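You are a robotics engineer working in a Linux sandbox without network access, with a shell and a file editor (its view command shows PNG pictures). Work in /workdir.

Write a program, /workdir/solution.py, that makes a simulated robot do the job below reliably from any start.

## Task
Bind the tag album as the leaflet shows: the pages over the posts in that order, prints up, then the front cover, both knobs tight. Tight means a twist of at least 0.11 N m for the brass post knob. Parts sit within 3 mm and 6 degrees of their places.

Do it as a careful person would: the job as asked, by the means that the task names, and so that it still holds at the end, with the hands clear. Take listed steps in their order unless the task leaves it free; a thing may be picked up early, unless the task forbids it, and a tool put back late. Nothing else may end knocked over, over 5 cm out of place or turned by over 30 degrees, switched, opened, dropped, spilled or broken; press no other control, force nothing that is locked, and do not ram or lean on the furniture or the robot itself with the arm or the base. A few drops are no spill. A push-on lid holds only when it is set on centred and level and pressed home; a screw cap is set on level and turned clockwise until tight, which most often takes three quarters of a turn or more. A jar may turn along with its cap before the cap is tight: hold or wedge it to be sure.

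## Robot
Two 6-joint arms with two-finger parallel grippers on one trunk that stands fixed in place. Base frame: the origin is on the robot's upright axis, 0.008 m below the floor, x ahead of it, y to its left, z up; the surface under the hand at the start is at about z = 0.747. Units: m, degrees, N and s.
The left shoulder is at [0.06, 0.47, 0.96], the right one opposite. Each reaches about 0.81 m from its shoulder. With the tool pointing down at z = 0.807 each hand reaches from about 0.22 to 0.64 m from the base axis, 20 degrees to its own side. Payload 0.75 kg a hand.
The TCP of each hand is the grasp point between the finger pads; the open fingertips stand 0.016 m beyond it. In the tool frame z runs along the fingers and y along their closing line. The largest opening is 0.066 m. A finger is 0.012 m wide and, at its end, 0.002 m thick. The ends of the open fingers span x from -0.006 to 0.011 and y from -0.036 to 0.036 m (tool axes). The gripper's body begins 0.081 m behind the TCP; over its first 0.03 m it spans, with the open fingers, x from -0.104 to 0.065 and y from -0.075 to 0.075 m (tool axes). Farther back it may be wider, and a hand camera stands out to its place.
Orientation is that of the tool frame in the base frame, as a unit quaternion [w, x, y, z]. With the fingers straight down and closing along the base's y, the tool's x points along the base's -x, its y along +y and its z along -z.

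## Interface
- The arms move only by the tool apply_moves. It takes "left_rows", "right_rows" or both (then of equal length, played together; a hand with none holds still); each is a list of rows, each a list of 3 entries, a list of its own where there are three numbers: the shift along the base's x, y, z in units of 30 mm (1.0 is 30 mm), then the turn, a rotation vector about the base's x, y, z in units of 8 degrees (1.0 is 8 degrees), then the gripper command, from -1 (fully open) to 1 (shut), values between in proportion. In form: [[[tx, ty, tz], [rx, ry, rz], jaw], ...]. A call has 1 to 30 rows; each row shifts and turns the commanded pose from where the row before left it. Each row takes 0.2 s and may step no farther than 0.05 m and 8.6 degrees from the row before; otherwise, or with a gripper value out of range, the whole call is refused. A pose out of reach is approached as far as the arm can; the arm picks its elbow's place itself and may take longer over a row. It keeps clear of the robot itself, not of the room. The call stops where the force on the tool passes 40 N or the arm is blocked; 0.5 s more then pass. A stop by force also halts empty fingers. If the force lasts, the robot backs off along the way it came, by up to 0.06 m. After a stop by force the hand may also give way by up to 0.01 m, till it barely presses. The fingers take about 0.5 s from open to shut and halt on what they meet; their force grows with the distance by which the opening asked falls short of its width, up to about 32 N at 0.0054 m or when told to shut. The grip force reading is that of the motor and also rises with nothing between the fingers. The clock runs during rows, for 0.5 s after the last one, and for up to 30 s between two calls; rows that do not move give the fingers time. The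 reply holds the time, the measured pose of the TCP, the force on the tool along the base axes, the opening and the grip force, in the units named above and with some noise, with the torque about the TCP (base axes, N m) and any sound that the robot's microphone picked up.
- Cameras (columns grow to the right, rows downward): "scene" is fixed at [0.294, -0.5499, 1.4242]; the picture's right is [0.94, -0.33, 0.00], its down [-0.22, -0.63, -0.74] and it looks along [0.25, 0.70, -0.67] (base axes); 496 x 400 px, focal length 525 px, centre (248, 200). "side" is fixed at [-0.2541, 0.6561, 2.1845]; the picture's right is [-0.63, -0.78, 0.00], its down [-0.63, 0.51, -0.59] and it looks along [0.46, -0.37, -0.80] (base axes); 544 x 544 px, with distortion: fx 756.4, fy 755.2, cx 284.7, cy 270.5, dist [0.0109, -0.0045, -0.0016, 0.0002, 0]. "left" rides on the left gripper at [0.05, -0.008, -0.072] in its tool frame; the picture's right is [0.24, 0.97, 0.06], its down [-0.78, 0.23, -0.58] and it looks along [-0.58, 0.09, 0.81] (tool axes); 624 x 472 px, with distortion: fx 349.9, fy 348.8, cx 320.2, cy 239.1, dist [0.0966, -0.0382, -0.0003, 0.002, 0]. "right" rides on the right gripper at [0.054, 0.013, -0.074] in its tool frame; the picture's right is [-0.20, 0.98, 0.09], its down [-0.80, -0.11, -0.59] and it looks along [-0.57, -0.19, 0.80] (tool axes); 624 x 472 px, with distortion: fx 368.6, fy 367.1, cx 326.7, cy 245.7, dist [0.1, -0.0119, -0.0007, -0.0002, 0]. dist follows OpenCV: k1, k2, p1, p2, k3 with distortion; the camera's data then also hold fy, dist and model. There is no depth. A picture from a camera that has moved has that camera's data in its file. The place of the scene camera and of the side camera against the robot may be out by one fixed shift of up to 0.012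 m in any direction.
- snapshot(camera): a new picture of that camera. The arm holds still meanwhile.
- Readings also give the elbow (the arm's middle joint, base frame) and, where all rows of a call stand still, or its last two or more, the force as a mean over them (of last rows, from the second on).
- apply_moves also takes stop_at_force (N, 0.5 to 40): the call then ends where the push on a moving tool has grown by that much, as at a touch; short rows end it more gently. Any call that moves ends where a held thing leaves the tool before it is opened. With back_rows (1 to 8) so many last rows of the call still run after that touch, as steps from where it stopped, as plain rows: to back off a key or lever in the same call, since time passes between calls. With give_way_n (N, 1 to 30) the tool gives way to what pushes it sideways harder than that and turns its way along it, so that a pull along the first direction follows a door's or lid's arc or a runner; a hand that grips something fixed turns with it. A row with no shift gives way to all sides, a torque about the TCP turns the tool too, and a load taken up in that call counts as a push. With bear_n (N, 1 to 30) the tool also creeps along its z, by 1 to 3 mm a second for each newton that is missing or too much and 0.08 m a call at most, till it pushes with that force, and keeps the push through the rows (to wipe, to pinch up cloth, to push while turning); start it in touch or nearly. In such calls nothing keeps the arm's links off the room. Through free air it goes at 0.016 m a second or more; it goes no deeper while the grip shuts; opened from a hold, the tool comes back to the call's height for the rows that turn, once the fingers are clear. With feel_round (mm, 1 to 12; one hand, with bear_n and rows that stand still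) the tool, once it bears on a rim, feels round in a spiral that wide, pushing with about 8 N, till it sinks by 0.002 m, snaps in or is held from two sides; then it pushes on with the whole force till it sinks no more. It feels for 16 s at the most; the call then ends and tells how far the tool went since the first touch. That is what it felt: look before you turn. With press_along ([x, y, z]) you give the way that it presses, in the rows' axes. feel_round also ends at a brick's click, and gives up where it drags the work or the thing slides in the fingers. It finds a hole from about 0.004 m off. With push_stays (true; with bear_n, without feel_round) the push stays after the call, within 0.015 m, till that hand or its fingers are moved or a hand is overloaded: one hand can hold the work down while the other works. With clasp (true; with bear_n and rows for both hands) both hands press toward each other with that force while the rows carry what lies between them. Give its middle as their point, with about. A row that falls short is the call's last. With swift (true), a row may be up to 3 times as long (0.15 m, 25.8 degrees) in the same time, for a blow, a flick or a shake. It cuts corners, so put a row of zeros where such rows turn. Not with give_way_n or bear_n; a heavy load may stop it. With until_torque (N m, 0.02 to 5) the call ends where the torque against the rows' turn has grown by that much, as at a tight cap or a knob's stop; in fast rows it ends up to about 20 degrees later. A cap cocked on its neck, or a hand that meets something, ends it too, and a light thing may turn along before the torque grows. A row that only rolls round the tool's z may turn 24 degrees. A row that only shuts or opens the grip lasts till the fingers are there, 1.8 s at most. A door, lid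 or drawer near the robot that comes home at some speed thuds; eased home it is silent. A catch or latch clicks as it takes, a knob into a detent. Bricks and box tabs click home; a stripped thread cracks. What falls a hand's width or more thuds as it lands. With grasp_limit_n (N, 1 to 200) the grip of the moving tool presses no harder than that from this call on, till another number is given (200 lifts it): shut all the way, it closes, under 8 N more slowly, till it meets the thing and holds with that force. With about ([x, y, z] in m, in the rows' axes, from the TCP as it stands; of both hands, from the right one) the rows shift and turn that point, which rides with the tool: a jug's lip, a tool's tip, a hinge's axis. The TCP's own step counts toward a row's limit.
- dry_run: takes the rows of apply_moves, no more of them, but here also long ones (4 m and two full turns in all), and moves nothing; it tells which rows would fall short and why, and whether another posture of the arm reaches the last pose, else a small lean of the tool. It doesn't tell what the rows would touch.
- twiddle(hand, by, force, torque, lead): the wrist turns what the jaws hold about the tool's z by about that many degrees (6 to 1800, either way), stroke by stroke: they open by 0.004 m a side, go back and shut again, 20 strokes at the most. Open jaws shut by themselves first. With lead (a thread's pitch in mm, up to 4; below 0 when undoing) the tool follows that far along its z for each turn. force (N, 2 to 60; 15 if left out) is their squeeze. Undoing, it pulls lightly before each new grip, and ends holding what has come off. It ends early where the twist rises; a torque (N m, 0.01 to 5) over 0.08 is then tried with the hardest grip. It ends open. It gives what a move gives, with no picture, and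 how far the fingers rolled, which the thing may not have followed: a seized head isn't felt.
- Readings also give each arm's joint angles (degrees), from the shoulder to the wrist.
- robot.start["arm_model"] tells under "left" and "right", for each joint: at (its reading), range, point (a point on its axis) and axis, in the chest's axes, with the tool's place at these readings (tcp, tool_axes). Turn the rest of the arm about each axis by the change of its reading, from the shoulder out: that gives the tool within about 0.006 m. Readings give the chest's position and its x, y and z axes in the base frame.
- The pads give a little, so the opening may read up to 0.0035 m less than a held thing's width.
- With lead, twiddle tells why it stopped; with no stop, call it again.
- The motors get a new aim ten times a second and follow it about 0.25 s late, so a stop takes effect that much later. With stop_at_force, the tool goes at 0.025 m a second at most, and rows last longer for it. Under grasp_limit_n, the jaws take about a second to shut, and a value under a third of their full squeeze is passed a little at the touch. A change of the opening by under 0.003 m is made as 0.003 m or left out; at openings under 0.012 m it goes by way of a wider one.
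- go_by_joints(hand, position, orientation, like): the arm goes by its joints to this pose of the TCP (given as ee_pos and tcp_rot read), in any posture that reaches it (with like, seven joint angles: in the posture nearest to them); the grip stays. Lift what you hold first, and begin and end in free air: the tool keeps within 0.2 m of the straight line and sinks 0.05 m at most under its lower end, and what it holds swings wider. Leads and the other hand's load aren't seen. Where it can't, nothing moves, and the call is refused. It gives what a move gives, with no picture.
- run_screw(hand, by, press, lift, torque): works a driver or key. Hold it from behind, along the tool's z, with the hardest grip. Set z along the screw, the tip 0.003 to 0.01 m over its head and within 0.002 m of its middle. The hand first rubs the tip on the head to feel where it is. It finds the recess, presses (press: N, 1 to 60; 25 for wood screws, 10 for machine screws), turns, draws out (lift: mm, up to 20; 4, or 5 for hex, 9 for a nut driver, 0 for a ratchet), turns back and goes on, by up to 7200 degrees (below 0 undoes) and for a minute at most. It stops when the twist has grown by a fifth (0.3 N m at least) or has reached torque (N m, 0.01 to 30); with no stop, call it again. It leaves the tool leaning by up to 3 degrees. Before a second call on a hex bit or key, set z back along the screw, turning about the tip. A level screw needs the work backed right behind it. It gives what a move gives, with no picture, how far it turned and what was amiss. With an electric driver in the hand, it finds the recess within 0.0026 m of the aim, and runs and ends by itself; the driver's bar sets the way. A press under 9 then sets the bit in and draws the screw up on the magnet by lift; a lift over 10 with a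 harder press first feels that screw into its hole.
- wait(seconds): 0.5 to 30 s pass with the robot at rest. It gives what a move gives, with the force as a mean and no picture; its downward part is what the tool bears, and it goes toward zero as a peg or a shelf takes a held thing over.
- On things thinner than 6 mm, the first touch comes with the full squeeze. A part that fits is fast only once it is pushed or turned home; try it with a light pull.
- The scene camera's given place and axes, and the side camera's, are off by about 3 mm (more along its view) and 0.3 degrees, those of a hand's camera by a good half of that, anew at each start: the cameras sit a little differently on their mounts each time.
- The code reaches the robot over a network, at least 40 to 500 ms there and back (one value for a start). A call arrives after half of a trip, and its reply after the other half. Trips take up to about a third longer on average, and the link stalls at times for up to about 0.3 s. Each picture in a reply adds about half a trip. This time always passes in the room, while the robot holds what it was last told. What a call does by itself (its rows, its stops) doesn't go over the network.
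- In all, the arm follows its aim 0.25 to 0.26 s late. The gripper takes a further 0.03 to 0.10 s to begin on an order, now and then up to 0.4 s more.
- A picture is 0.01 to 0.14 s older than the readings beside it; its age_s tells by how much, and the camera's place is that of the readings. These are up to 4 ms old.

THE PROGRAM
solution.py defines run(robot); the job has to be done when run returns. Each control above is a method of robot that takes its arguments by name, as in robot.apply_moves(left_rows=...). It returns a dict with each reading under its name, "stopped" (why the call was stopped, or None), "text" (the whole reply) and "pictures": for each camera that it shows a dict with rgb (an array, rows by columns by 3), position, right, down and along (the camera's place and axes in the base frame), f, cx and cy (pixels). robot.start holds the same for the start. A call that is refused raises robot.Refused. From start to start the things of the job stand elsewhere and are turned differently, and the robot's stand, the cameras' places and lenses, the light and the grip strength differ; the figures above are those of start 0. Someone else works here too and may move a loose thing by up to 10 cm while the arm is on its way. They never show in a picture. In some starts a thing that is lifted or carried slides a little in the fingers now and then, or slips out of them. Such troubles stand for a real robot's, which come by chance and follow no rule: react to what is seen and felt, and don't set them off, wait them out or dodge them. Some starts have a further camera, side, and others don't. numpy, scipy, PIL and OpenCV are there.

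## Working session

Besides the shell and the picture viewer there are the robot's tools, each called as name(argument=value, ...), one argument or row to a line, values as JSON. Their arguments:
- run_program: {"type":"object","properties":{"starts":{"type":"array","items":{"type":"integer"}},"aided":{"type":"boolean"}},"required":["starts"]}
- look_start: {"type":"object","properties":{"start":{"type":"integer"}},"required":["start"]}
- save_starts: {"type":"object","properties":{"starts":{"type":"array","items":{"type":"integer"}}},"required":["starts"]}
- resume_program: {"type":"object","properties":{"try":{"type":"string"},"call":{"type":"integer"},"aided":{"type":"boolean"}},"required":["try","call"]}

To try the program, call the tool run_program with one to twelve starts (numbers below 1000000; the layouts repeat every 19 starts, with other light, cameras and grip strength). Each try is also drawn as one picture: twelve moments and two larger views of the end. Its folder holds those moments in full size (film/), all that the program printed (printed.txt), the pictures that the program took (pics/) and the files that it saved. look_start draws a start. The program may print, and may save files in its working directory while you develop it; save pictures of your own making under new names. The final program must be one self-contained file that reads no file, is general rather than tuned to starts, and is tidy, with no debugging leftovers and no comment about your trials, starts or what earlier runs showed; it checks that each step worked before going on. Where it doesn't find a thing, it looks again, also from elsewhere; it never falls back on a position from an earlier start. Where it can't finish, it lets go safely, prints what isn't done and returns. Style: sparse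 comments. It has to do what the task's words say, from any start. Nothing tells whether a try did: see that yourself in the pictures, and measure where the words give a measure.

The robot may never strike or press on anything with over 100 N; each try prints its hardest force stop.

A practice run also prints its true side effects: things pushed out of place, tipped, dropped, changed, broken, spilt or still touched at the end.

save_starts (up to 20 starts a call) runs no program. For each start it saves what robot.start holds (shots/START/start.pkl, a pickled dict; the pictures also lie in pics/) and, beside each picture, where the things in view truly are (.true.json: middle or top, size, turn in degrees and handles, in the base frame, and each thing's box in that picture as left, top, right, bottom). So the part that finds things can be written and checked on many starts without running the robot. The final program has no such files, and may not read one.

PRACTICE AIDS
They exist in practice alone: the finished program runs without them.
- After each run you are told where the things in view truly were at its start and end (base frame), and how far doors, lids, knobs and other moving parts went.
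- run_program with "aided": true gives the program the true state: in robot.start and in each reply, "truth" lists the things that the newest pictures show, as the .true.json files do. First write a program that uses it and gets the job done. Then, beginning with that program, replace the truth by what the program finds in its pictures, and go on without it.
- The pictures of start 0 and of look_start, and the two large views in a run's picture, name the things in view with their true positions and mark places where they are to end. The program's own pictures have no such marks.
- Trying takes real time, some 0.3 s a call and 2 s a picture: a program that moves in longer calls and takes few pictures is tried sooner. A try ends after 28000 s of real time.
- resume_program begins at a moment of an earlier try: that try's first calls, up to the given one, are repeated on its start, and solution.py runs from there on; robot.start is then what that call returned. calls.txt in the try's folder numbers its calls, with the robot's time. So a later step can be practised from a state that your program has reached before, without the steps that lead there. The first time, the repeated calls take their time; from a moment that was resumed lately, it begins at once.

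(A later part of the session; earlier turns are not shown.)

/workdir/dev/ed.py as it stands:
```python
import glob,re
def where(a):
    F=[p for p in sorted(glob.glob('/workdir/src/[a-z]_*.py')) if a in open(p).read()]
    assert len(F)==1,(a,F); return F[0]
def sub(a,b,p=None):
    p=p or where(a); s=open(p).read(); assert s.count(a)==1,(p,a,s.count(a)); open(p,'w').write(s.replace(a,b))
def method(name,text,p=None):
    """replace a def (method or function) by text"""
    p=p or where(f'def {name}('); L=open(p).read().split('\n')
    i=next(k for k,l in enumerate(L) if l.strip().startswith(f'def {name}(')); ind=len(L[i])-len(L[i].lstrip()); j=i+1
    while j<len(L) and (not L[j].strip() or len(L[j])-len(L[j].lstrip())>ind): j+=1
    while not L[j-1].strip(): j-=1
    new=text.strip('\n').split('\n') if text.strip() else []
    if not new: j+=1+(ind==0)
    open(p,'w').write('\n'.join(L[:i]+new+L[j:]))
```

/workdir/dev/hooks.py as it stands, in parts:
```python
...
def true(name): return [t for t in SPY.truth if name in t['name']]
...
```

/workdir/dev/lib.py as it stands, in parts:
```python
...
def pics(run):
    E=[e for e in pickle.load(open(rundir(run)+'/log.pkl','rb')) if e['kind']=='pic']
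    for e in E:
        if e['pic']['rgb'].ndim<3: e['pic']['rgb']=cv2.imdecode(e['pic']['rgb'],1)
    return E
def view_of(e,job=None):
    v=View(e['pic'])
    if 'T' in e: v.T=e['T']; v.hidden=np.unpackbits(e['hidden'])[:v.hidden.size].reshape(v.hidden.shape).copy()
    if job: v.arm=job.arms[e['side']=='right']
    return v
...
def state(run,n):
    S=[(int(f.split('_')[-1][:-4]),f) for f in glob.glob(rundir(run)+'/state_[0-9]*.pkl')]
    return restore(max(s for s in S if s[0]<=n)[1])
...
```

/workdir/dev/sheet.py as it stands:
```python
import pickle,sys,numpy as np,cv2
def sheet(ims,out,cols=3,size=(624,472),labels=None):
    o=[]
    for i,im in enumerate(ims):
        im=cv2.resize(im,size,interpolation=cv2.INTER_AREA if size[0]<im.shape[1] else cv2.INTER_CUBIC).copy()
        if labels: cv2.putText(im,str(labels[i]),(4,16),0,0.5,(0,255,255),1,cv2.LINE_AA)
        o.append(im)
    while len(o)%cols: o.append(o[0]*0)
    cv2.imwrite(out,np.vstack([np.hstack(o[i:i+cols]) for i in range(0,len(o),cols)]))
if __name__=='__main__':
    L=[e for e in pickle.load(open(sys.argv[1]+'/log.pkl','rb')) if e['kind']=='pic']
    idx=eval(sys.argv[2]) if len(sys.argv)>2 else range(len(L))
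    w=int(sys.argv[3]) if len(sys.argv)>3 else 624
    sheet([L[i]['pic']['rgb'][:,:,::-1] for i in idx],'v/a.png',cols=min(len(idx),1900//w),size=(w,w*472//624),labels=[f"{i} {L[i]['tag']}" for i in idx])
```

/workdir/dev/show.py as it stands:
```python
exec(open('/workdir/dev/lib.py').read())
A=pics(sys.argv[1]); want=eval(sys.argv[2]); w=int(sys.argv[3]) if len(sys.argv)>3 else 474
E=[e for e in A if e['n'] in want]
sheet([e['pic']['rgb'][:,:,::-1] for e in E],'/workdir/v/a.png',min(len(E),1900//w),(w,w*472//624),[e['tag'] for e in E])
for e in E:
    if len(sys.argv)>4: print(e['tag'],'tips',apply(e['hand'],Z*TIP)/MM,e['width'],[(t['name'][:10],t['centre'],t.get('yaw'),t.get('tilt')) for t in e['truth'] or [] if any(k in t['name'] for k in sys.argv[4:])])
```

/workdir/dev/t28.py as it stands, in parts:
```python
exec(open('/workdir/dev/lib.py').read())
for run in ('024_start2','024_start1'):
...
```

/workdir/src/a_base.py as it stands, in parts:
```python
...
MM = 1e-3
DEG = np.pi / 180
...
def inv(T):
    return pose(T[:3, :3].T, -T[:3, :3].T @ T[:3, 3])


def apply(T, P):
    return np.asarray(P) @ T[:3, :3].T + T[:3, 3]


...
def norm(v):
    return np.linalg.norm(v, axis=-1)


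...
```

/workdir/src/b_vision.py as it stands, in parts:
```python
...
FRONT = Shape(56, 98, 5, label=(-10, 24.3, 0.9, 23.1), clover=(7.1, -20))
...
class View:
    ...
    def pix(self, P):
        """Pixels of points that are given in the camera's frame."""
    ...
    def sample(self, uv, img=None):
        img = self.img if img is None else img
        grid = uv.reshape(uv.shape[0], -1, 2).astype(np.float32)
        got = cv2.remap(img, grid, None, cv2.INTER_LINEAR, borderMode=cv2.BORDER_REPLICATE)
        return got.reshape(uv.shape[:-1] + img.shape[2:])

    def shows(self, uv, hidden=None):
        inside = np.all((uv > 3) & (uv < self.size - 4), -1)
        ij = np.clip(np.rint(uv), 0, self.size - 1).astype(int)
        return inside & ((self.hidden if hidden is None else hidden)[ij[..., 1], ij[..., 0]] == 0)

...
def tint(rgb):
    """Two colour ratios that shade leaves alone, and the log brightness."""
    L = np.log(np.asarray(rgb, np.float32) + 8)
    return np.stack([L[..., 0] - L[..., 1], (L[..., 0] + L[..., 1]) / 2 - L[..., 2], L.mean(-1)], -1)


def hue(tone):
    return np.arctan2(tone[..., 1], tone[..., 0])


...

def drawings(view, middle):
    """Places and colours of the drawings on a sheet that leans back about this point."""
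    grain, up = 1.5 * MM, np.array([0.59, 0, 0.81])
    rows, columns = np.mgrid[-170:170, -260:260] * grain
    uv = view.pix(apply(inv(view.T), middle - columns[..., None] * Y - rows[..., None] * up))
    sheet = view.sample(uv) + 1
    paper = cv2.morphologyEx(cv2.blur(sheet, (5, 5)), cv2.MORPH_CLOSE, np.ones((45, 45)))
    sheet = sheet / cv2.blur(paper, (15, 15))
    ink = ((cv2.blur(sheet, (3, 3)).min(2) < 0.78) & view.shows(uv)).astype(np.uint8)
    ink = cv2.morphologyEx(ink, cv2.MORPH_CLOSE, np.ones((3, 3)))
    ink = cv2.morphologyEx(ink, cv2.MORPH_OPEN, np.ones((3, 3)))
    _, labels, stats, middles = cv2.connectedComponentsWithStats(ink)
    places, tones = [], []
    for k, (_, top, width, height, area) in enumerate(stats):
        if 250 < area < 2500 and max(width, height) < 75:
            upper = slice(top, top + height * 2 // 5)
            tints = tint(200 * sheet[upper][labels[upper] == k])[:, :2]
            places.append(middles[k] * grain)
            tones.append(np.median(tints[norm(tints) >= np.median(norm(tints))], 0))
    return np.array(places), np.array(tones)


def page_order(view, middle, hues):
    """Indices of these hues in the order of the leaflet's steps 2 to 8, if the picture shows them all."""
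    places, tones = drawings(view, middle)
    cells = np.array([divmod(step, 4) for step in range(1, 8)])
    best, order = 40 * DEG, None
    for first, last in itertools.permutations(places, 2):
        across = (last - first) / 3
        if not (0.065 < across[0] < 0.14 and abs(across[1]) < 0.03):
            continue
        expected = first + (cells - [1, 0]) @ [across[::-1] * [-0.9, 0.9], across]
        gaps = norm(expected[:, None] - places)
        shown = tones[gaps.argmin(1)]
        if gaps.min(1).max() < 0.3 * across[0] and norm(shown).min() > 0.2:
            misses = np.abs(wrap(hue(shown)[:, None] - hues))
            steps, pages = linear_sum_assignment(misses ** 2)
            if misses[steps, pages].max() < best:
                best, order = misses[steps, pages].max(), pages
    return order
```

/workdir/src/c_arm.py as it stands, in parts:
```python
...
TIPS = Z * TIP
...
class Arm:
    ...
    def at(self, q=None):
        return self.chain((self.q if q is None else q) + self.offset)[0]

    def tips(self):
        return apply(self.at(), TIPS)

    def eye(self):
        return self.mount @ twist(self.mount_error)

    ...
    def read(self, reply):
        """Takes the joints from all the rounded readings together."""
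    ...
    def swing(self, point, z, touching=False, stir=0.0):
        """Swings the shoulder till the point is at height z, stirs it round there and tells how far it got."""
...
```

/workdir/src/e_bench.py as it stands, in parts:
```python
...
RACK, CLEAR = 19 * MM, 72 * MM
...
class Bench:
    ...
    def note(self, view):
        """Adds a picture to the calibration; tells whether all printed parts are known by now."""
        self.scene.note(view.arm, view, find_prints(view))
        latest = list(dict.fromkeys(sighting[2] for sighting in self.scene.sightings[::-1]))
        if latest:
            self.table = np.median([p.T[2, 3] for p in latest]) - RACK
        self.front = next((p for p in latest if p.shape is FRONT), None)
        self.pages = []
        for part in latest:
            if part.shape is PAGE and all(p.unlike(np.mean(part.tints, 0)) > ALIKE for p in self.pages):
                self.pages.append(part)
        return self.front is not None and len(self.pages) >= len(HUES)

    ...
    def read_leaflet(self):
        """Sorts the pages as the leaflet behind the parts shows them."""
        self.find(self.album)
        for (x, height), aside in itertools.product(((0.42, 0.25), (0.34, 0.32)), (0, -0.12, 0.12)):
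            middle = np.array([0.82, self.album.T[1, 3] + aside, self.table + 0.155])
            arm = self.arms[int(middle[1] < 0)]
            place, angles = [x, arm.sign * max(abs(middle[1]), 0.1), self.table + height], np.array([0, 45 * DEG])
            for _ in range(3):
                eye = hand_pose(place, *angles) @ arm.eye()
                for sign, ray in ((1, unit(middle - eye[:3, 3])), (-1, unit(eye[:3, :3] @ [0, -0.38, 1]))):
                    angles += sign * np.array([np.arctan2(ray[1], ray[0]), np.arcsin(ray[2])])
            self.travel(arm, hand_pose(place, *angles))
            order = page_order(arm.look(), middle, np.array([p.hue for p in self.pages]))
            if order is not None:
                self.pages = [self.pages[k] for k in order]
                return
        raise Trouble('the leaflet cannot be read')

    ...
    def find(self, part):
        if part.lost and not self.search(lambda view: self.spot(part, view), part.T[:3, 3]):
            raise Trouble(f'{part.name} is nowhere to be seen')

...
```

View /workdir/v/a.png

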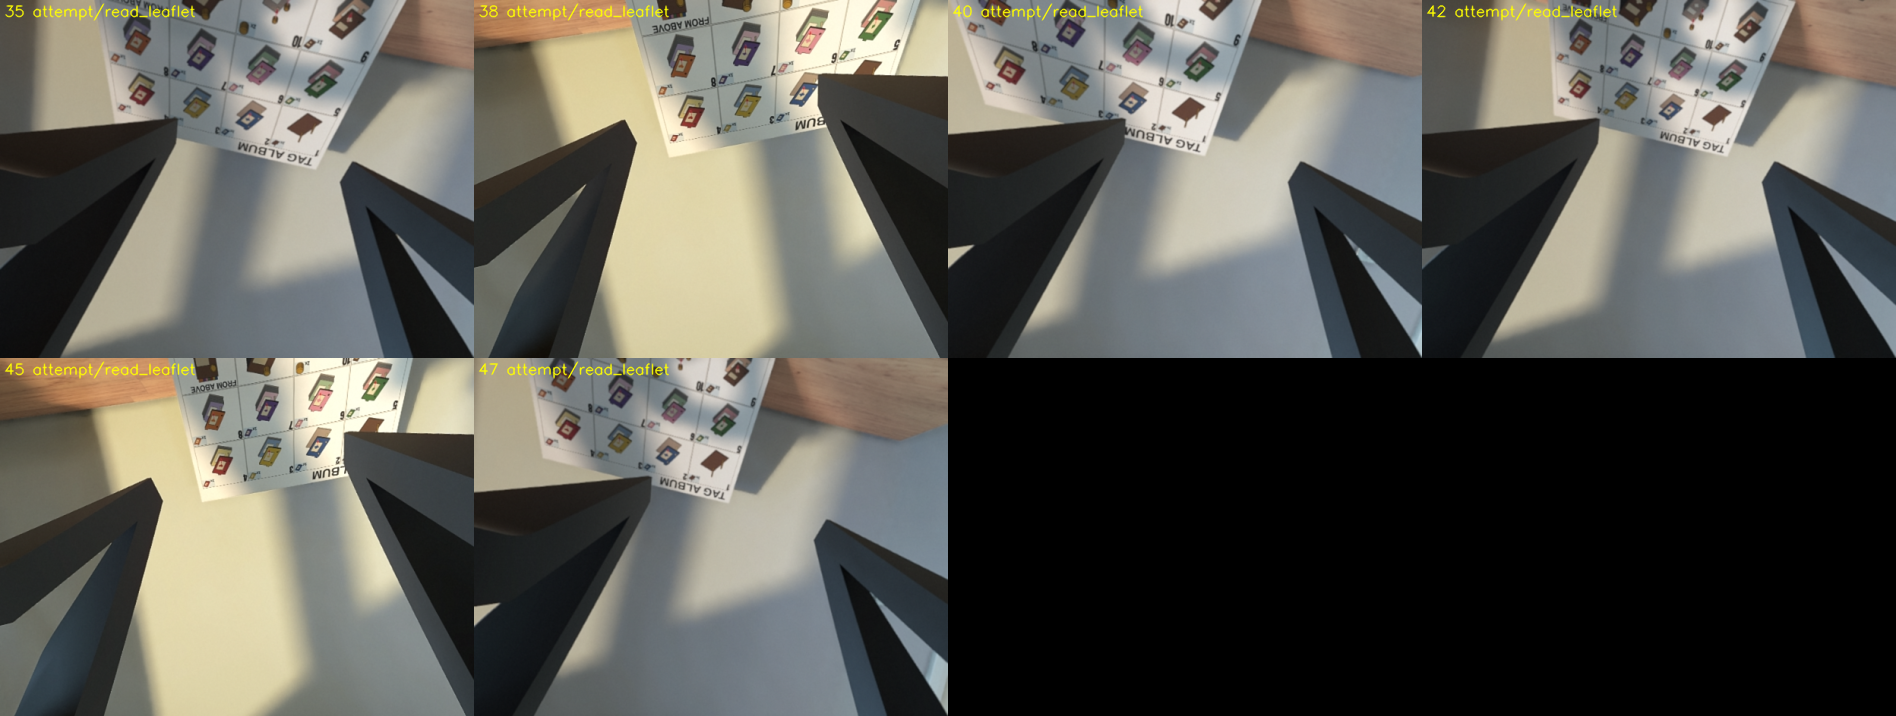

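```bash
cd /workdir && cat > dev/t29.py <<'E'
exec(open('/workdir/dev/lib.py').read())
import inspect as I
src=open('/workdir/src/b_vision.py').read(); src=src[src.index('def drawings'):src.index('def page_order')].replace('return np.array(places), np.array(tones)','globals()["L"]=locals(); return np.array(places), np.array(tones)')
exec(src)
job=state('026_start3',40); ims=[]
for e in pics('026_start3'):
    if e['n'] in (35,38,42):
        v=view_of(e,job); m=np.array([.82,.07,job.table+.155]); p,t=drawings(v,m)
        print(np.c_[p*1000,hue(t)/DEG,norm(t)*100].round().astype(int).tolist())
        ims+=[np.clip(L['sheet']*230,0,255).astype(np.uint8)[:,:,::-1],cv2.cvtColor(L['ink']*255,cv2.COLOR_GRAY2BGR)]
sheet(ims[::2]+ims[1::2],'/workdir/v/a.png',3,(624,408),['']*6)
E
python3 dev/t29.py
```

```text
[[330, 136, 62, 3], [769, 202, -104, 6], [399, 163, -124, 17], [460, 213, 74, 67], [245, 219, 45, 40], [352, 213, -117, 38], [566, 213, 24, 71], [458, 309, -62, 35], [562, 309, 48, 67], [460, 366, 65, 62], [247, 397, 43, 34]]
[[556, 212, 30, 84], [449, 213, 78, 80], [717, 205, 50, 16], [453, 309, -57, 39], [557, 308, 53, 78], [245, 306, 126, 42], [348, 310, 15, 38], [562, 362, -117, 2]]
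[[35, 131, 55, 23], [399, 167, -124, 17], [769, 226, -102, 5], [353, 216, -116, 31], [459, 216, 74, 63], [564, 216, 25, 66], [247, 222, 44, 39], [458, 310, -62, 31], [561, 310, 47, 62], [460, 375, 55, 47], [249, 404, 46, 33], [354, 400, 48, 20]]
```

View /workdir/v/a.png

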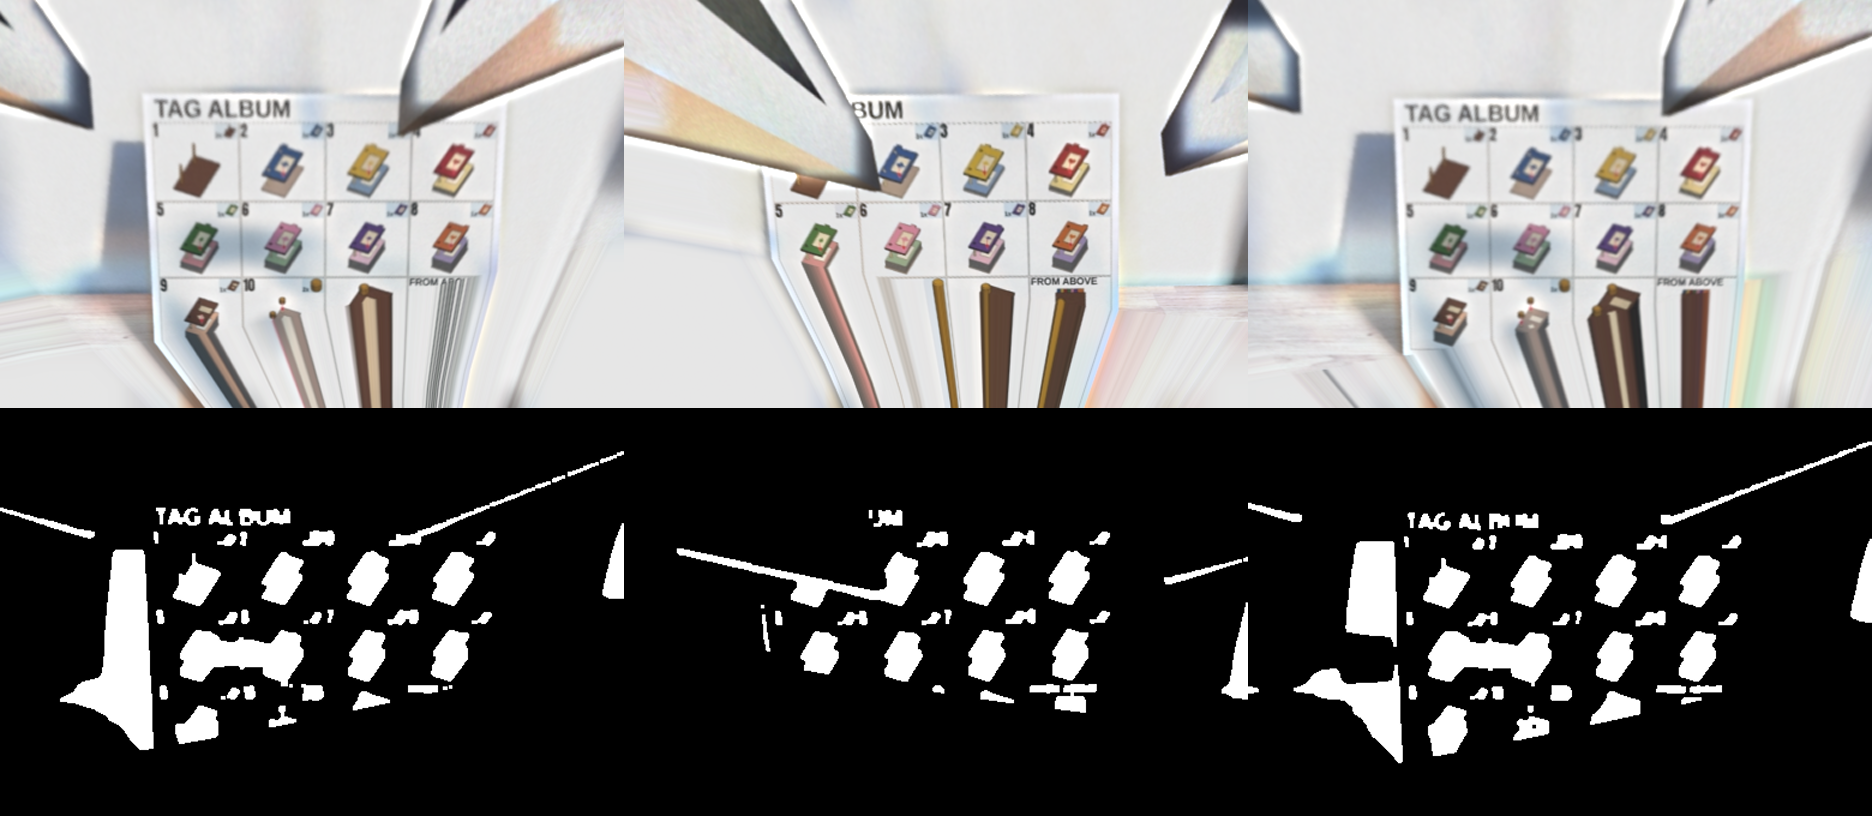

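```bash
cd /workdir && cat > /tmp/e.py <<'E'
exec(open('/workdir/dev/ed.py').read())
method('drawings','''
def drawings(view, middle):
    """Places and colours of the drawings on a sheet that leans back about this point."""
    grain, up = 1.5 * MM, np.array([0.59, 0, 0.81])
    rows, columns = np.mgrid[-170:170, -260:260] * grain
    uv = view.pix(apply(inv(view.T), middle - columns[..., None] * Y - rows[..., None] * up))
    sheet = view.sample(uv) + 1
    lines = np.ones((1, 51)), np.ones((67, 1)), np.eye(41)
    paper = np.min([cv2.morphologyEx(cv2.blur(sheet, (5, 5)), cv2.MORPH_CLOSE, np.uint8(line)) for line in lines], 0)
    sheet = sheet / cv2.blur(paper, (5, 5))
    places, tones = [], []
    for level in (0.78, 0.7, 0.62):
        ink = ((cv2.blur(sheet, (3, 3)).min(2) < level) & view.shows(uv)).astype(np.uint8)
        ink = cv2.morphologyEx(ink, cv2.MORPH_CLOSE, np.ones((3, 3)))
        ink = cv2.morphologyEx(ink, cv2.MORPH_OPEN, np.ones((3, 3)))
        _, labels, stats, middles = cv2.connectedComponentsWithStats(ink)
        for k, (_, top, width, height, area) in enumerate(stats):
            if 250 < area < 2500 and max(width, height) < 75 and all(norm(middles[k] * grain - p) > 0.04 for p in places):
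                upper = slice(top, top + height * 2 // 5)
                tints = tint(200 * sheet[upper][labels[upper] == k])[:, :2]
                places.append(middles[k] * grain)
                tones.append(np.median(tints[norm(tints) >= np.median(norm(tints))], 0))
    return np.array(places), np.array(tones)
''')
sub("best, order = 40 * DEG, None","best, order = 48 * DEG, None")
sub("best, order = misses[steps, pages].max(), pages","best, order = misses[steps, pages].max(), pages.tolist()")
sub('''        """Sorts the pages as the leaflet behind the parts shows them."""
        self.find(self.album)
        for (x, height), aside in itertools.product(((0.42, 0.25), (0.34, 0.32)), (0, -0.12, 0.12)):
''','''        """Sorts the pages as two pictures of the leaflet behind the parts show them."""
        self.find(self.album)
        orders = []
        for aside, (x, height) in itertools.product((0, -0.06, 0.06, -0.13, 0.13), ((0.42, 0.25), (0.34, 0.32))):
''')
sub('''            if order is not None:
                self.pages = [self.pages[k] for k in order]
                return
''','''            if order and order in orders:
                self.pages = [self.pages[k] for k in order]
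                return
            orders.append(order)
''')
sub('''        self.front = next((p for p in latest if p.shape is FRONT), None)
''','''        latest = [p for p in latest if abs(p.T[2, 3] - self.table - RACK) < 30 * MM]
        self.front = next((p for p in latest if p.shape is FRONT), None)
''')
E
python3 /tmp/e.py; cat > dev/t30.py <<'E'
exec(open('/workdir/dev/lib.py').read())
import os
for d in sorted(glob.glob('runs/0[0-9][0-9]_*')):
    run=d[5:]
    if run<sys.argv[1] or not os.path.exists(d+'/log.pkl'): continue
    E=[e for e in pics(run) if 'leaflet' in e['tag']][:6]
    if not E: continue
    try: job=state(run,60)
    except Exception as x: continue
    out=[]
    for e in E:
        o=page_order(view_of(e,job),np.array([.82,0,job.table+.155]),np.array([p.hue for p in job.pages]))
        out.append(o and ''.join(job.pages[k].name[4:6] for k in o))
    print(run,out)
E
python3 dev/t30.py 008; sed -n '/^== 2/,/^== 3/p' runs/026_start8/trace.txt | cut -c1-170 | head -50;  python3 dev/show.py 026_start8 "range(37,100)" 380
```

```text
023_start1 ['blyeregrpipuor']
023_start2 ['blyeregrpipuor']
024_start1 ['blyeregrpipuor']
024_start2 ['blyeregrpipuor', 'blyeregrpipuor', 'blyeregrpipuor']
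026_start3 ['blyeregrpipuor', 'blyeregrpipuor', 'blyeregrpipuor', 'blyeregrpipuor', 'blyeregrpipuor', 'blyeregrpipuor']
026_start6 [None, None, 'blyeregrpipuor']
026_start7 ['blyeregrpipuor']
026_start8 ['blyeregrpipuor']
== 2 laying the blue page call 36 clock 52.3
   38 spot left the back cover [519.71  21.48 743.54] yaw 20.6 tilt 0.0 [([0.526, 0.023, 0.762], 21.0, 0)]
   41 aim calls 1 [-0.98 -0.2   0.02]
   42 spot left the back cover [519.9   21.99 743.55] yaw 20.5 tilt 0.0 [([0.526, 0.023, 0.762], 21.0, 0)]
   43 swing miss 3.8 z 740.7 True
   44 swing miss 6.2 z 740.6 True
   45 swing miss 8.6 z 740.5 True
45 TROUBLE the fingers do not get down beside the back cover ['bring_album', 'carry', 'take']
   48 spot left the back cover [519.83  21.52 743.56] yaw 20.5 tilt 0.0 [([0.526, 0.023, 0.762], 21.0, 0)]
   51 aim calls 1 [-0.37 -0.7   0.28]
   52 spot left the back cover [519.71  21.93 743.59] yaw 20.5 tilt 0.0 [([0.526, 0.023, 0.762], 21.0, 0)]
   53 swing miss 4.3 z 741.2 True
   54 swing miss 6.5 z 740.9 True
   55 swing miss 9.0 z 740.9 True
55 TROUBLE the fingers do not get down beside the back cover ['bring_album', 'carry', 'take']
   58 spot left the back cover [519.71  21.56 743.61] yaw 20.6 tilt 0.0 [([0.526, 0.023, 0.762], 21.0, 0)]
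   61 aim calls 1 [-0.38 -0.25 -0.26]
   62 spot left the back cover [519.38  22.19 743.54] yaw 20.4 tilt 0.0 [([0.526, 0.023, 0.762], 21.0, 0)]
   63 swing miss 4.7 z 741.6 True
   64 swing miss 7.1 z 741.5 True
   65 swing miss 9.5 z 741.3 True
65 TROUBLE the fingers do not get down beside the back cover ['bring_album', 'carry', 'take']
   68 spot left the back cover [519.63  21.62 743.55] yaw 20.5 tilt 0.0 [([0.526, 0.023, 0.762], 21.0, 0)]
   70 aim calls 0 [ 0.22 -0.76  0.06]
   71 spot left the back cover [519.65  21.62 743.44] yaw 20.5 tilt 0.0 [([0.526, 0.023, 0.762], 21.0, 0)]
   72 swing miss 6.1 z 742.8 True
   73 swing miss 8.5 z 742.8 True
   74 swing miss 10.8 z 742.5 True
74 TROUBLE the fingers do not get down beside the back cover ['bring_album', 'carry', 'take']
   77 aim calls 0 [-0.67 -0.64  0.02]
   78 swing miss 6.8 z 746.2 True
80 TROUBLE the back cover cannot be taken where it lies ['bind', 'bring_album', 'carry']
   82 spot left the back cover [502.88  60.74 743.74] yaw 20.6 tilt 0.0 [([0.508, 0.062, 0.762], 21.0, 0)]
   84 spot left the back cover [502.64  60.44 743.74] yaw 20.6 tilt 0.0 [([0.508, 0.062, 0.762], 21.0, 0)]
   87 aim calls 1 [-0.87  0.86  0.15]
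   88 spot left the back cover [502.85  60.81 743.76] yaw 20.7 tilt 0.0 [([0.508, 0.062, 0.762], 21.0, 0)]
   89 swing miss 2.2 z 739.3 True
   93 in_hand True 0.0519 [-16.83   0.7   11.95] up [-0.94  0.61] [310.46  -1.54 814.3 ] yaw 91.2 tilt 1.0 [([0.316, -0.001, 0.832], 91.0, 1)]
   95 swing miss -0.9 z 760.5 True
   96 swing miss -0.7 z 746.7 True
   97 swing miss 7.3 z 740.7 True
   102 spot right the back cover [312.45   0.13 744.96] yaw 89.8 tilt 0.0 [([0.318, 0.001, 0.762], 90.0, 0)]
   104 spot right the blue page [ 505.73 -225.81  758.21] yaw 120.6 tilt 0.0 [([0.509, -0.226, 0.756], 121.0, 0)]
   106 aim calls 0 [-0.12  1.14 -0.11]
   107 spot right the blue page [ 505.62 -225.57  757.93] yaw 120.7 tilt 0.0 [([0.509, -0.226, 0.756], 121.0, 0)]
   108 swing miss -0.3 z 751.9 True
   113 in_hand True 0.0498 [-1.23 -0.28 10.09] up [ 0.32 -1.15] [292.14  22.5  803.38] yaw 90.0 tilt 1.2 [([0.294, 0.023, 0.802], 90.0, 0)]
   115 in_hand True 0.0498 [-1.23 -0.29 10.09] up [ 0.3  -1.17] [291.27  25.38 803.34] yaw 90.1 tilt 0.3 [([0.293, 0.026, 0.802], 90.0, 0)]
   115 posts calls 5 [312.44   0.7  744.83] yaw 89.8 tilt 0.0 (array([36, 21]), 0.84, -0.8) [([0.318, 0.001, 0.762], 90.0, 0)]
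   116 aim calls 0 [-0.06  0.92  0.13]
```

View /workdir/v/a.png

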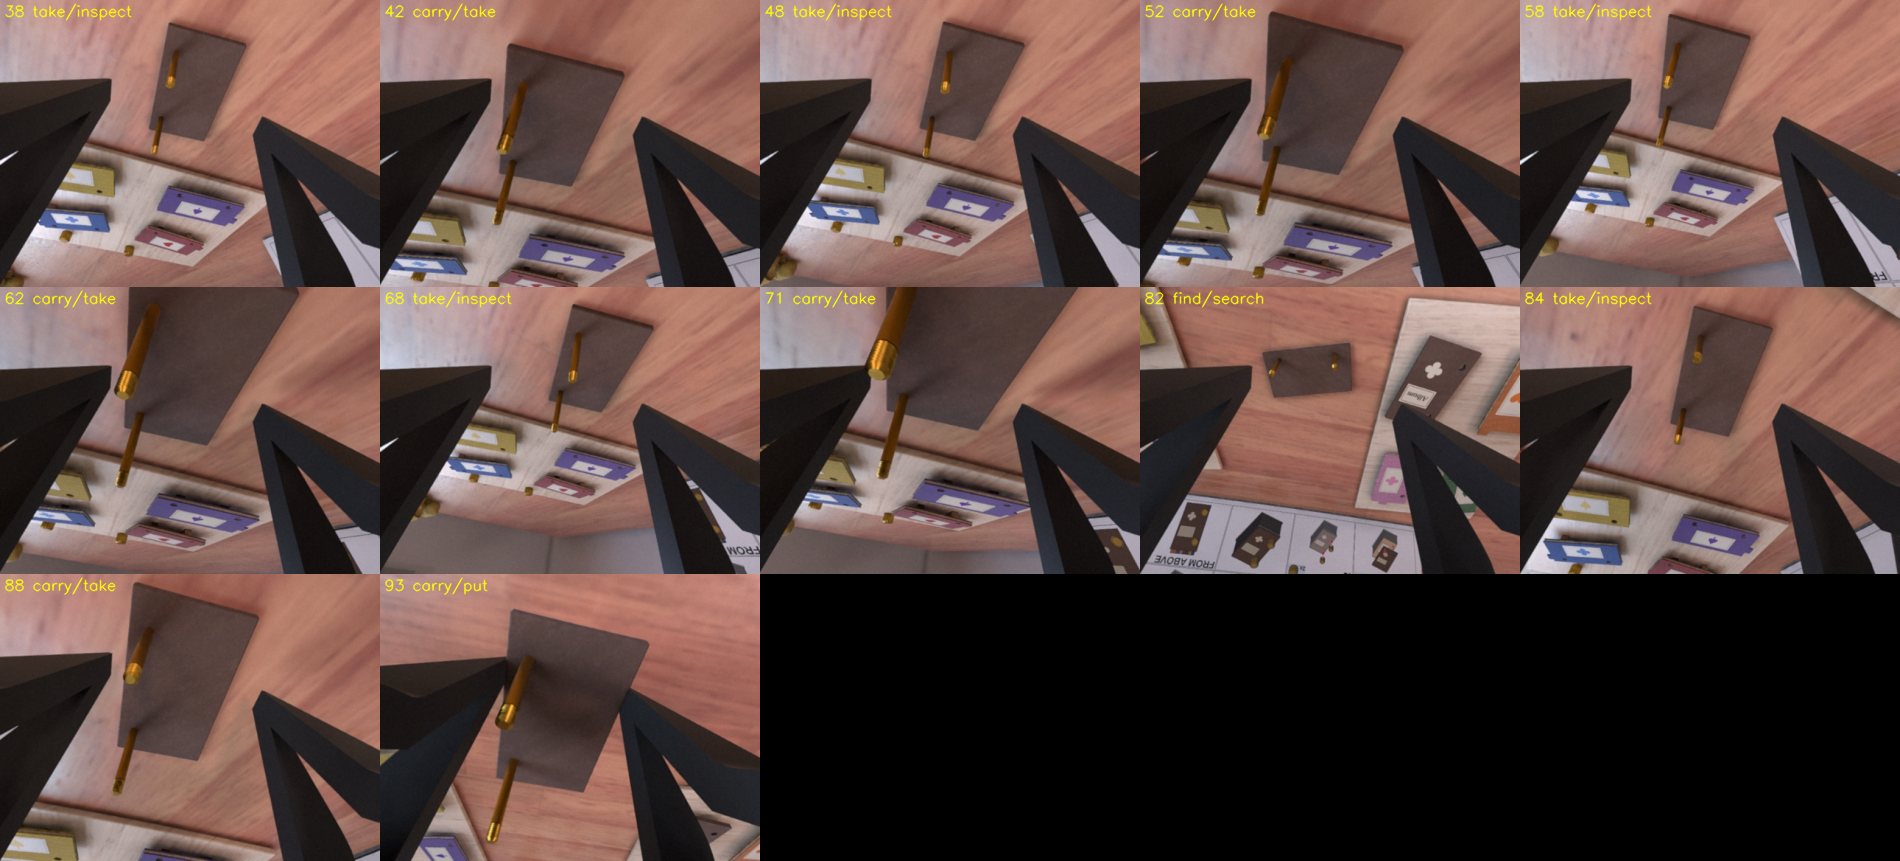

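```bash
cd /workdir && cat > /tmp/e.py <<'E'
exec(open('/workdir/dev/ed.py').read())
method('sink','''
    def sink(self, arm, z, press=2 * MM):
        """Lowers the fingertips to this height; tells whether their lowest corner gets about there."""
        for more in (0, 2.5, 5):
            if arm.swing(TIPS, z - press - more * MM, True) < z + 1.4 * MM:
                break
        return arm.tips()[2] < z + 2.5 * MM + 5 * MM * abs(arm.at()[2, 0])
''')
E
python3 /tmp/e.py; awk '($1>=130 && $1<=240)' runs/026_start7/trace.txt | cut -c1-170 | grep -v "aim calls 0" | head -64;  python3 dev/show.py 026_start7 "range(130,178)" 380; cp v/a.png v/b.png; python3 dev/show.py 026_start6 "range(33,41)" 474
```

```text
   130 spot left the red page [311.32   0.81 750.84] yaw 90.7 tilt 0.0 [([0.312, 0.003, 0.749], 91.0, 0)]
   133 spot right the back cover [311.    -0.02 737.26] yaw 90.5 tilt 0.0 [([0.315, 0.004, 0.758], 91.0, 0)]
   135 spot right the green page [ 435.15 -156.21  751.23] yaw -68.9 tilt 0.0 [([0.444, -0.152, 0.75], -69.0, 0)]
   138 spot right the green page [ 435.05 -156.33  750.9 ] yaw -68.9 tilt 0.0 [([0.444, -0.152, 0.75], -69.0, 0)]
   139 swing miss 0.2 z 745.0 True
   144 in_hand True 0.0548 [-0.13  0.02 10.11] up [ 0.68 -0.33] [341.86  21.02 806.37] yaw 90.7 tilt 0.4 [([0.341, 0.024, 0.805], 91.0, 0)]
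   144 posts calls 3 [311.54   1.08 737.23] yaw 90.2 tilt 0.0 (array([18, 25]), 0.9, -0.2) [([0.315, 0.004, 0.758], 91.0, 0)]
   146 aim calls 1 [0.66 0.08 0.08]
   147 swing miss -1.5 z 785.4
   148 aim calls 1 [ 0.08  0.23 -0.03]
   149 swing miss 6.3 z 782.7 True
   150 swing miss 7.3 z 782.7 True 0.0015
   151 in_hand True 0.0548 [-0.15  0.01 10.11] up [ 0.83 -0.31] [311.84   1.21 786.83] yaw 90.3 tilt 0.4 [([0.312, 0.004, 0.785], 90.0, 0)]
   152 swing miss 0.5 z 796.4
   154 in_hand True 0.0548 [-0.13  0.02 10.08] up [ 0.8  -0.38] [345.36  22.41 808.88] yaw 89.9 tilt 0.3 [([0.345, 0.025, 0.807], 90.0, 1)]
   154 posts calls 2 [313.75   2.07 737.21] yaw 89.7 tilt 0.0 (array([18, 14]), 0.57, -0.2) [([0.313, 0.003, 0.758], 89.0, 0)]
   156 swing miss -0.2 z 786.7
   157 swing miss 6.2 z 782.6 True
   158 swing miss 7.0 z 782.4 True 0.0015
   159 in_hand True 0.0548 [-0.15  0.   10.07] up [ 1.08 -0.37] [314.11   3.01 786.52] yaw 89.8 tilt 0.5 [([0.314, 0.006, 0.785], 90.0, 1)]
   160 swing miss -1.0 z 794.9
   162 in_hand True 0.0548 [-0.12  0.01 10.01] up [ 0.96 -0.51] [339.68  19.9  802.18] yaw 89.5 tilt 0.4 [([0.34, 0.023, 0.801], 90.0, 1)]
   162 posts calls 2 [314.86   2.48 737.19] yaw 89.8 tilt 0.0 (array([17, 13]), 0.65, -0.1) [([0.312, 0.002, 0.758], 89.0, 0)]
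   164 swing miss -0.0 z 786.9
   165 aim calls 1 [ 0.53 -0.33 -0.24]
   166 swing miss 6.2 z 782.6 True
   167 swing miss 7.1 z 782.5 True 0.0015
   168 in_hand True 0.0548 [-0.13 -0.   10.01] up [ 1.54 -0.41] [315.71   2.95 786.39] yaw 90.2 tilt 0.7 [([0.315, 0.006, 0.785], 90.0, 1)]
   169 swing miss 1.0 z 796.9
   171 in_hand True 0.0548 [-0.11  0.    9.96] up [ 1.46 -0.55] [339.99  19.75 801.37] yaw 89.9 tilt 0.4 [([0.34, 0.023, 0.8], 90.0, 1)]
   171 posts calls 2 [315.2   1.3 737.2] yaw 88.6 tilt 0.0 (array([16, 14]), 0.55, -0.3) [([0.313, 0.001, 0.758], 87.0, 0)]
   173 swing miss -0.5 z 786.4
   174 swing miss 6.1 z 782.5 True
   175 swing miss 6.9 z 782.3 True 0.0015
   176 in_hand True 0.0548 [-0.11 -0.02  9.95] up [ 1.95 -0.56] [316.28   1.55 786.66] yaw 88.9 tilt 0.7 [([0.316, 0.004, 0.785], 89.0, 1)]
   177 swing miss -1.2 z 794.7
177 TROUBLE the green page does not go over the posts ['attempt', 'bind', 'thread']
   180 in_hand True 0.0548 [-0.13 -0.02 10.04] up [ 1.78 -0.43] [ 279.96 -149.93  811.61] yaw -89.9 tilt 0.2 [([0.289, -0.147, 0.81], -90.0, 0)]
   182 swing miss -1.4 z 750.4 True
   183 swing miss -1.4 z 737.6 True
   184 swing miss 6.6 z 732.8 True
   189 spot right the back cover [308.14  -3.03 737.22] yaw 86.5 tilt 0.0 [([0.312, 0.0, 0.758], 86.0, 0)]
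   191 spot right the green page [ 282.49 -148.57  736.29] yaw -90.0 tilt 0.0 [([0.291, -0.146, 0.735], -90.0, 0)]
   194 spot right the green page [ 282.14 -148.57  735.89] yaw -90.0 tilt 0.0 [([0.291, -0.146, 0.735], -90.0, 0)]
   195 swing miss 3.0 z 732.7 True
   200 in_hand True 0.0548 [ 0.77  0.03 12.66] up [0.51 0.08] [340.32  15.35 800.03] yaw 86.9 tilt 0.9 [([0.34, 0.018, 0.798], 87.0, 1)]
   200 posts calls 3 [308.28  -2.6  737.23] yaw 85.6 tilt 0.0 (array([24, 23]), 0.71, -0.3) [([0.312, 0.0, 0.758], 86.0, 0)]
   202 swing miss 3.4 z 790.3
   205 aim calls 3 [-0.01 -0.33  0.07]
   206 swing miss 5.9 z 782.3 True
   207 swing miss 6.4 z 781.9 True 0.0015
   208 in_hand True 0.0548 [ 0.72 -0.02 12.42] up [ 0.65 -0.39] [308.07  -3.7  786.5 ] yaw 85.7 tilt 0.8 [([0.308, 0.0, 0.785], 86.0, 1)]
   209 swing miss -3.0 z 792.9
   211 in_hand True 0.0548 [ 0.72 -0.01 12.41] up [ 0.58 -0.54] [345.51  13.89 807.06] yaw 85.4 tilt 0.1 [([0.345, 0.017, 0.805], 85.0, 0)]
   211 posts calls 2 [309.52  -5.42 737.2 ] yaw 87.3 tilt 0.0 (array([14, 15]), 0.56, -0.2) [([0.306, -0.005, 0.758], 86.0, 0)]
   213 swing miss -0.1 z 786.8
   214 swing miss 6.0 z 782.4 True
   215 swing miss 7.0 z 782.4 True 0.0015
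   216 in_hand True 0.0548 [ 0.75 -0.   12.34] up [ 1.26 -0.47] [310.16  -4.59 786.57] yaw 87.7 tilt 0.5 [([0.31, -0.002, 0.785], 88.0, 1)]
   217 swing miss -0.6 z 795.3
   219 in_hand True 0.0548 [ 0.77  0.   12.3 ] up [ 1.18 -0.59] [341.06  12.62 800.81] yaw 87.4 tilt 0.3 [([0.341, 0.015, 0.799], 87.0, 1)]
   221 in_hand True 0.0548 [ 0.78  0.02 12.25] up [ 1.17 -0.54] [313.52  14.82 798.56] yaw 87.5 tilt 0.4 [([0.313, 0.018, 0.796], 88.0, 0)]
   225 in_hand True 0.0548 [ 0.74 -0.01 12.43] up [ 1.19 -0.08] [399.42 -75.75 799.66] yaw 87.6 tilt 0.4 [([0.4, -0.073, 0.798], 88.0, 1)]
   225 posts calls 8 [302.91  -7.37 737.28] yaw 85.2 tilt 0.0 (array([64, 53]), 0.61, -0.3) [([0.306, -0.005, 0.758], 86.0, 0)]
```

View /workdir/v/b.png

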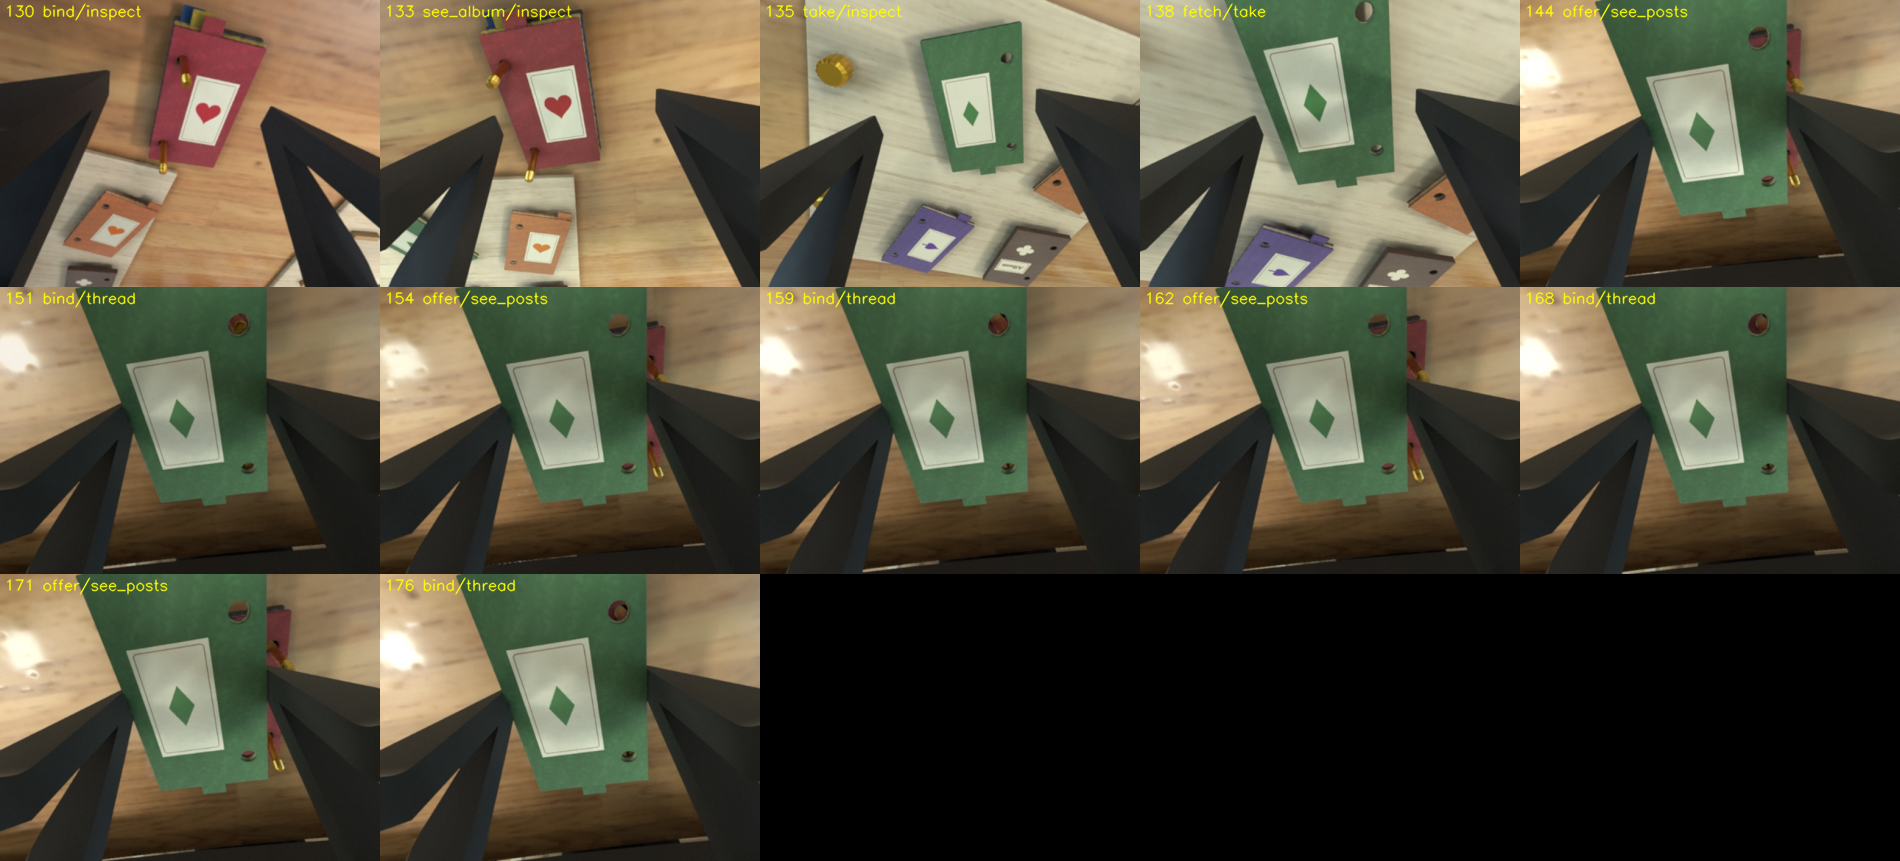

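View /workdir/v/a.png

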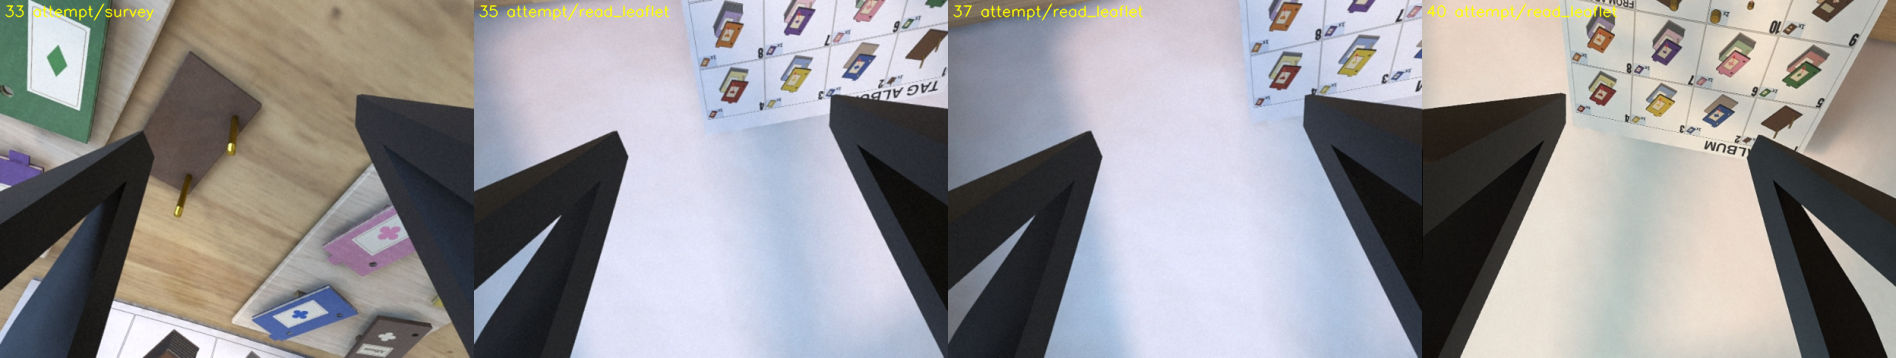

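```bash
cd /workdir && cat > dev/st.py <<'E'
import sys,re,glob
for d in sorted(sum((glob.glob(f'/workdir/runs/{a}*') for a in sys.argv[1:]),[])):
    L=open(d+'/trace.txt').read().split('\n'); out=[]
    for i,l in enumerate(L):
        if l.startswith('== 10'): break
        if l.startswith('=='): out.append('|')
        if ' posts calls' in l:
            sw=[]
            for m in L[i+1:]:
                if 'in_hand' in m or 'TROUBLE' in m: break
                if 'swing' in m and 'True' in m: sw.append(m.split()[3])
            out.append('>'.join(sw))
    print(d[14:],' '.join(out))
E
python3 dev/st.py 023 024 026; python3 - <<'E'
import json,glob
for s in range(19):
    T={}
    for f in glob.glob(f'/workdir/shots/{s}/pics/*.true.json'):
        for t in json.load(open(f))['things']: T[t['name']]=t
    print(s,[(k[:6],t['centre'][:2]) for k,t in T.items() if 'leaf' in k or 'back' in k or 'board' in k],end='; ' if s%2==0 else '\n')
E
```

```text
023_start1 | | |
023_start2 | | |
024_start1 | | | -0.6 | 0.4 | 1.5 | 1.5 | -0.8 | -1.1 | 4.2>-2.3 | 2.7>-1.3
024_start2 | | | 2.6>-1.4 | 9.1>9.3 1.5 | 0.1 | 2.3>-0.6 | -0.8 | 5.3>6.4 2.1>-1.2 | 0.9 | 7.7>8.6 -1.0
026_start3 | |
026_start6 | | | -1.4 | 6.0>6.7 0.8 | 4.7>-1.5 | 0.1 | -0.4 | -1.2 | 1.2 | 1.2 -0.5
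026_start7 | | | -0.8 | -0.8 | 1.3 | 6.3>7.3 6.2>7.0 6.2>7.1 6.1>6.9 5.9>6.4 6.0>7.0 -0.6 | 5.4>-0.1 | 0.6 | 1.5 | -0.6
026_start8 | | | 0.3 | -0.9 | -0.3 | 0.4 | -1.5 | 1.2 | -1.6 | -0.1
0 [('album ', [0.51, 0.073]), ('page b', [0.546, 0.304]), ('cover ', [0.561, -0.14])]; 1 [('album ', [0.516, -0.005]), ('page b', [0.512, 0.186])]
2 [('album ', [0.542, -0.065]), ('cover ', [0.562, -0.304]), ('page b', [0.539, 0.152])]; 3 [('album ', [0.441, 0.069]), ('page b', [0.529, 0.265])]
4 [('album ', [0.515, -0.041]), ('page b', [0.552, 0.207]), ('cover ', [0.55, -0.239])]; 5 [('album ', [0.522, 0.002]), ('cover ', [0.522, -0.229]), ('page b', [0.597, 0.205])]
6 [('album ', [0.492, -0.025]), ('cover ', [0.544, -0.205]), ('page b', [0.532, 0.215])]; 7 [('album ', [0.483, 0.078]), ('page b', [0.517, 0.299]), ('cover ', [0.521, -0.143])]
8 [('album ', [0.526, 0.023]), ('cover ', [0.572, -0.192]), ('page b', [0.549, 0.249])]; 9 [('album ', [0.509, 0.129]), ('cover ', [0.533, -0.179]), ('page b', [0.514, 0.287])]
10 [('album ', [0.506, 0.014]), ('page b', [0.515, 0.234]), ('cover ', [0.549, -0.182])]; 11 [('album ', [0.535, 0.045]), ('page b', [0.54, 0.241])]
12 [('album ', [0.547, -0.044]), ('cover ', [0.552, -0.329])]; 13 [('album ', [0.509, 0.032]), ('page b', [0.576, 0.264]), ('cover ', [0.541, -0.176])]
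14 [('album ', [0.48, 0.092]), ('page b', [0.531, 0.275]), ('cover ', [0.527, -0.153])]; 15 [('album ', [0.474, 0.016]), ('cover ', [0.531, -0.258]), ('page b', [0.582, 0.183]), ('leafle', [0.813, -0.064])]
16 [('album ', [0.514, -0.048]), ('page b', [0.552, 0.198])]; 17 [('album ', [0.461, -0.04]), ('page b', [0.556, 0.13]), ('cover ', [0.563, -0.297])]
18 [('album ', [0.471, 0.068]), ('cover ', [0.575, -0.181]), ('page b', [0.545, 0.252])]; 
```

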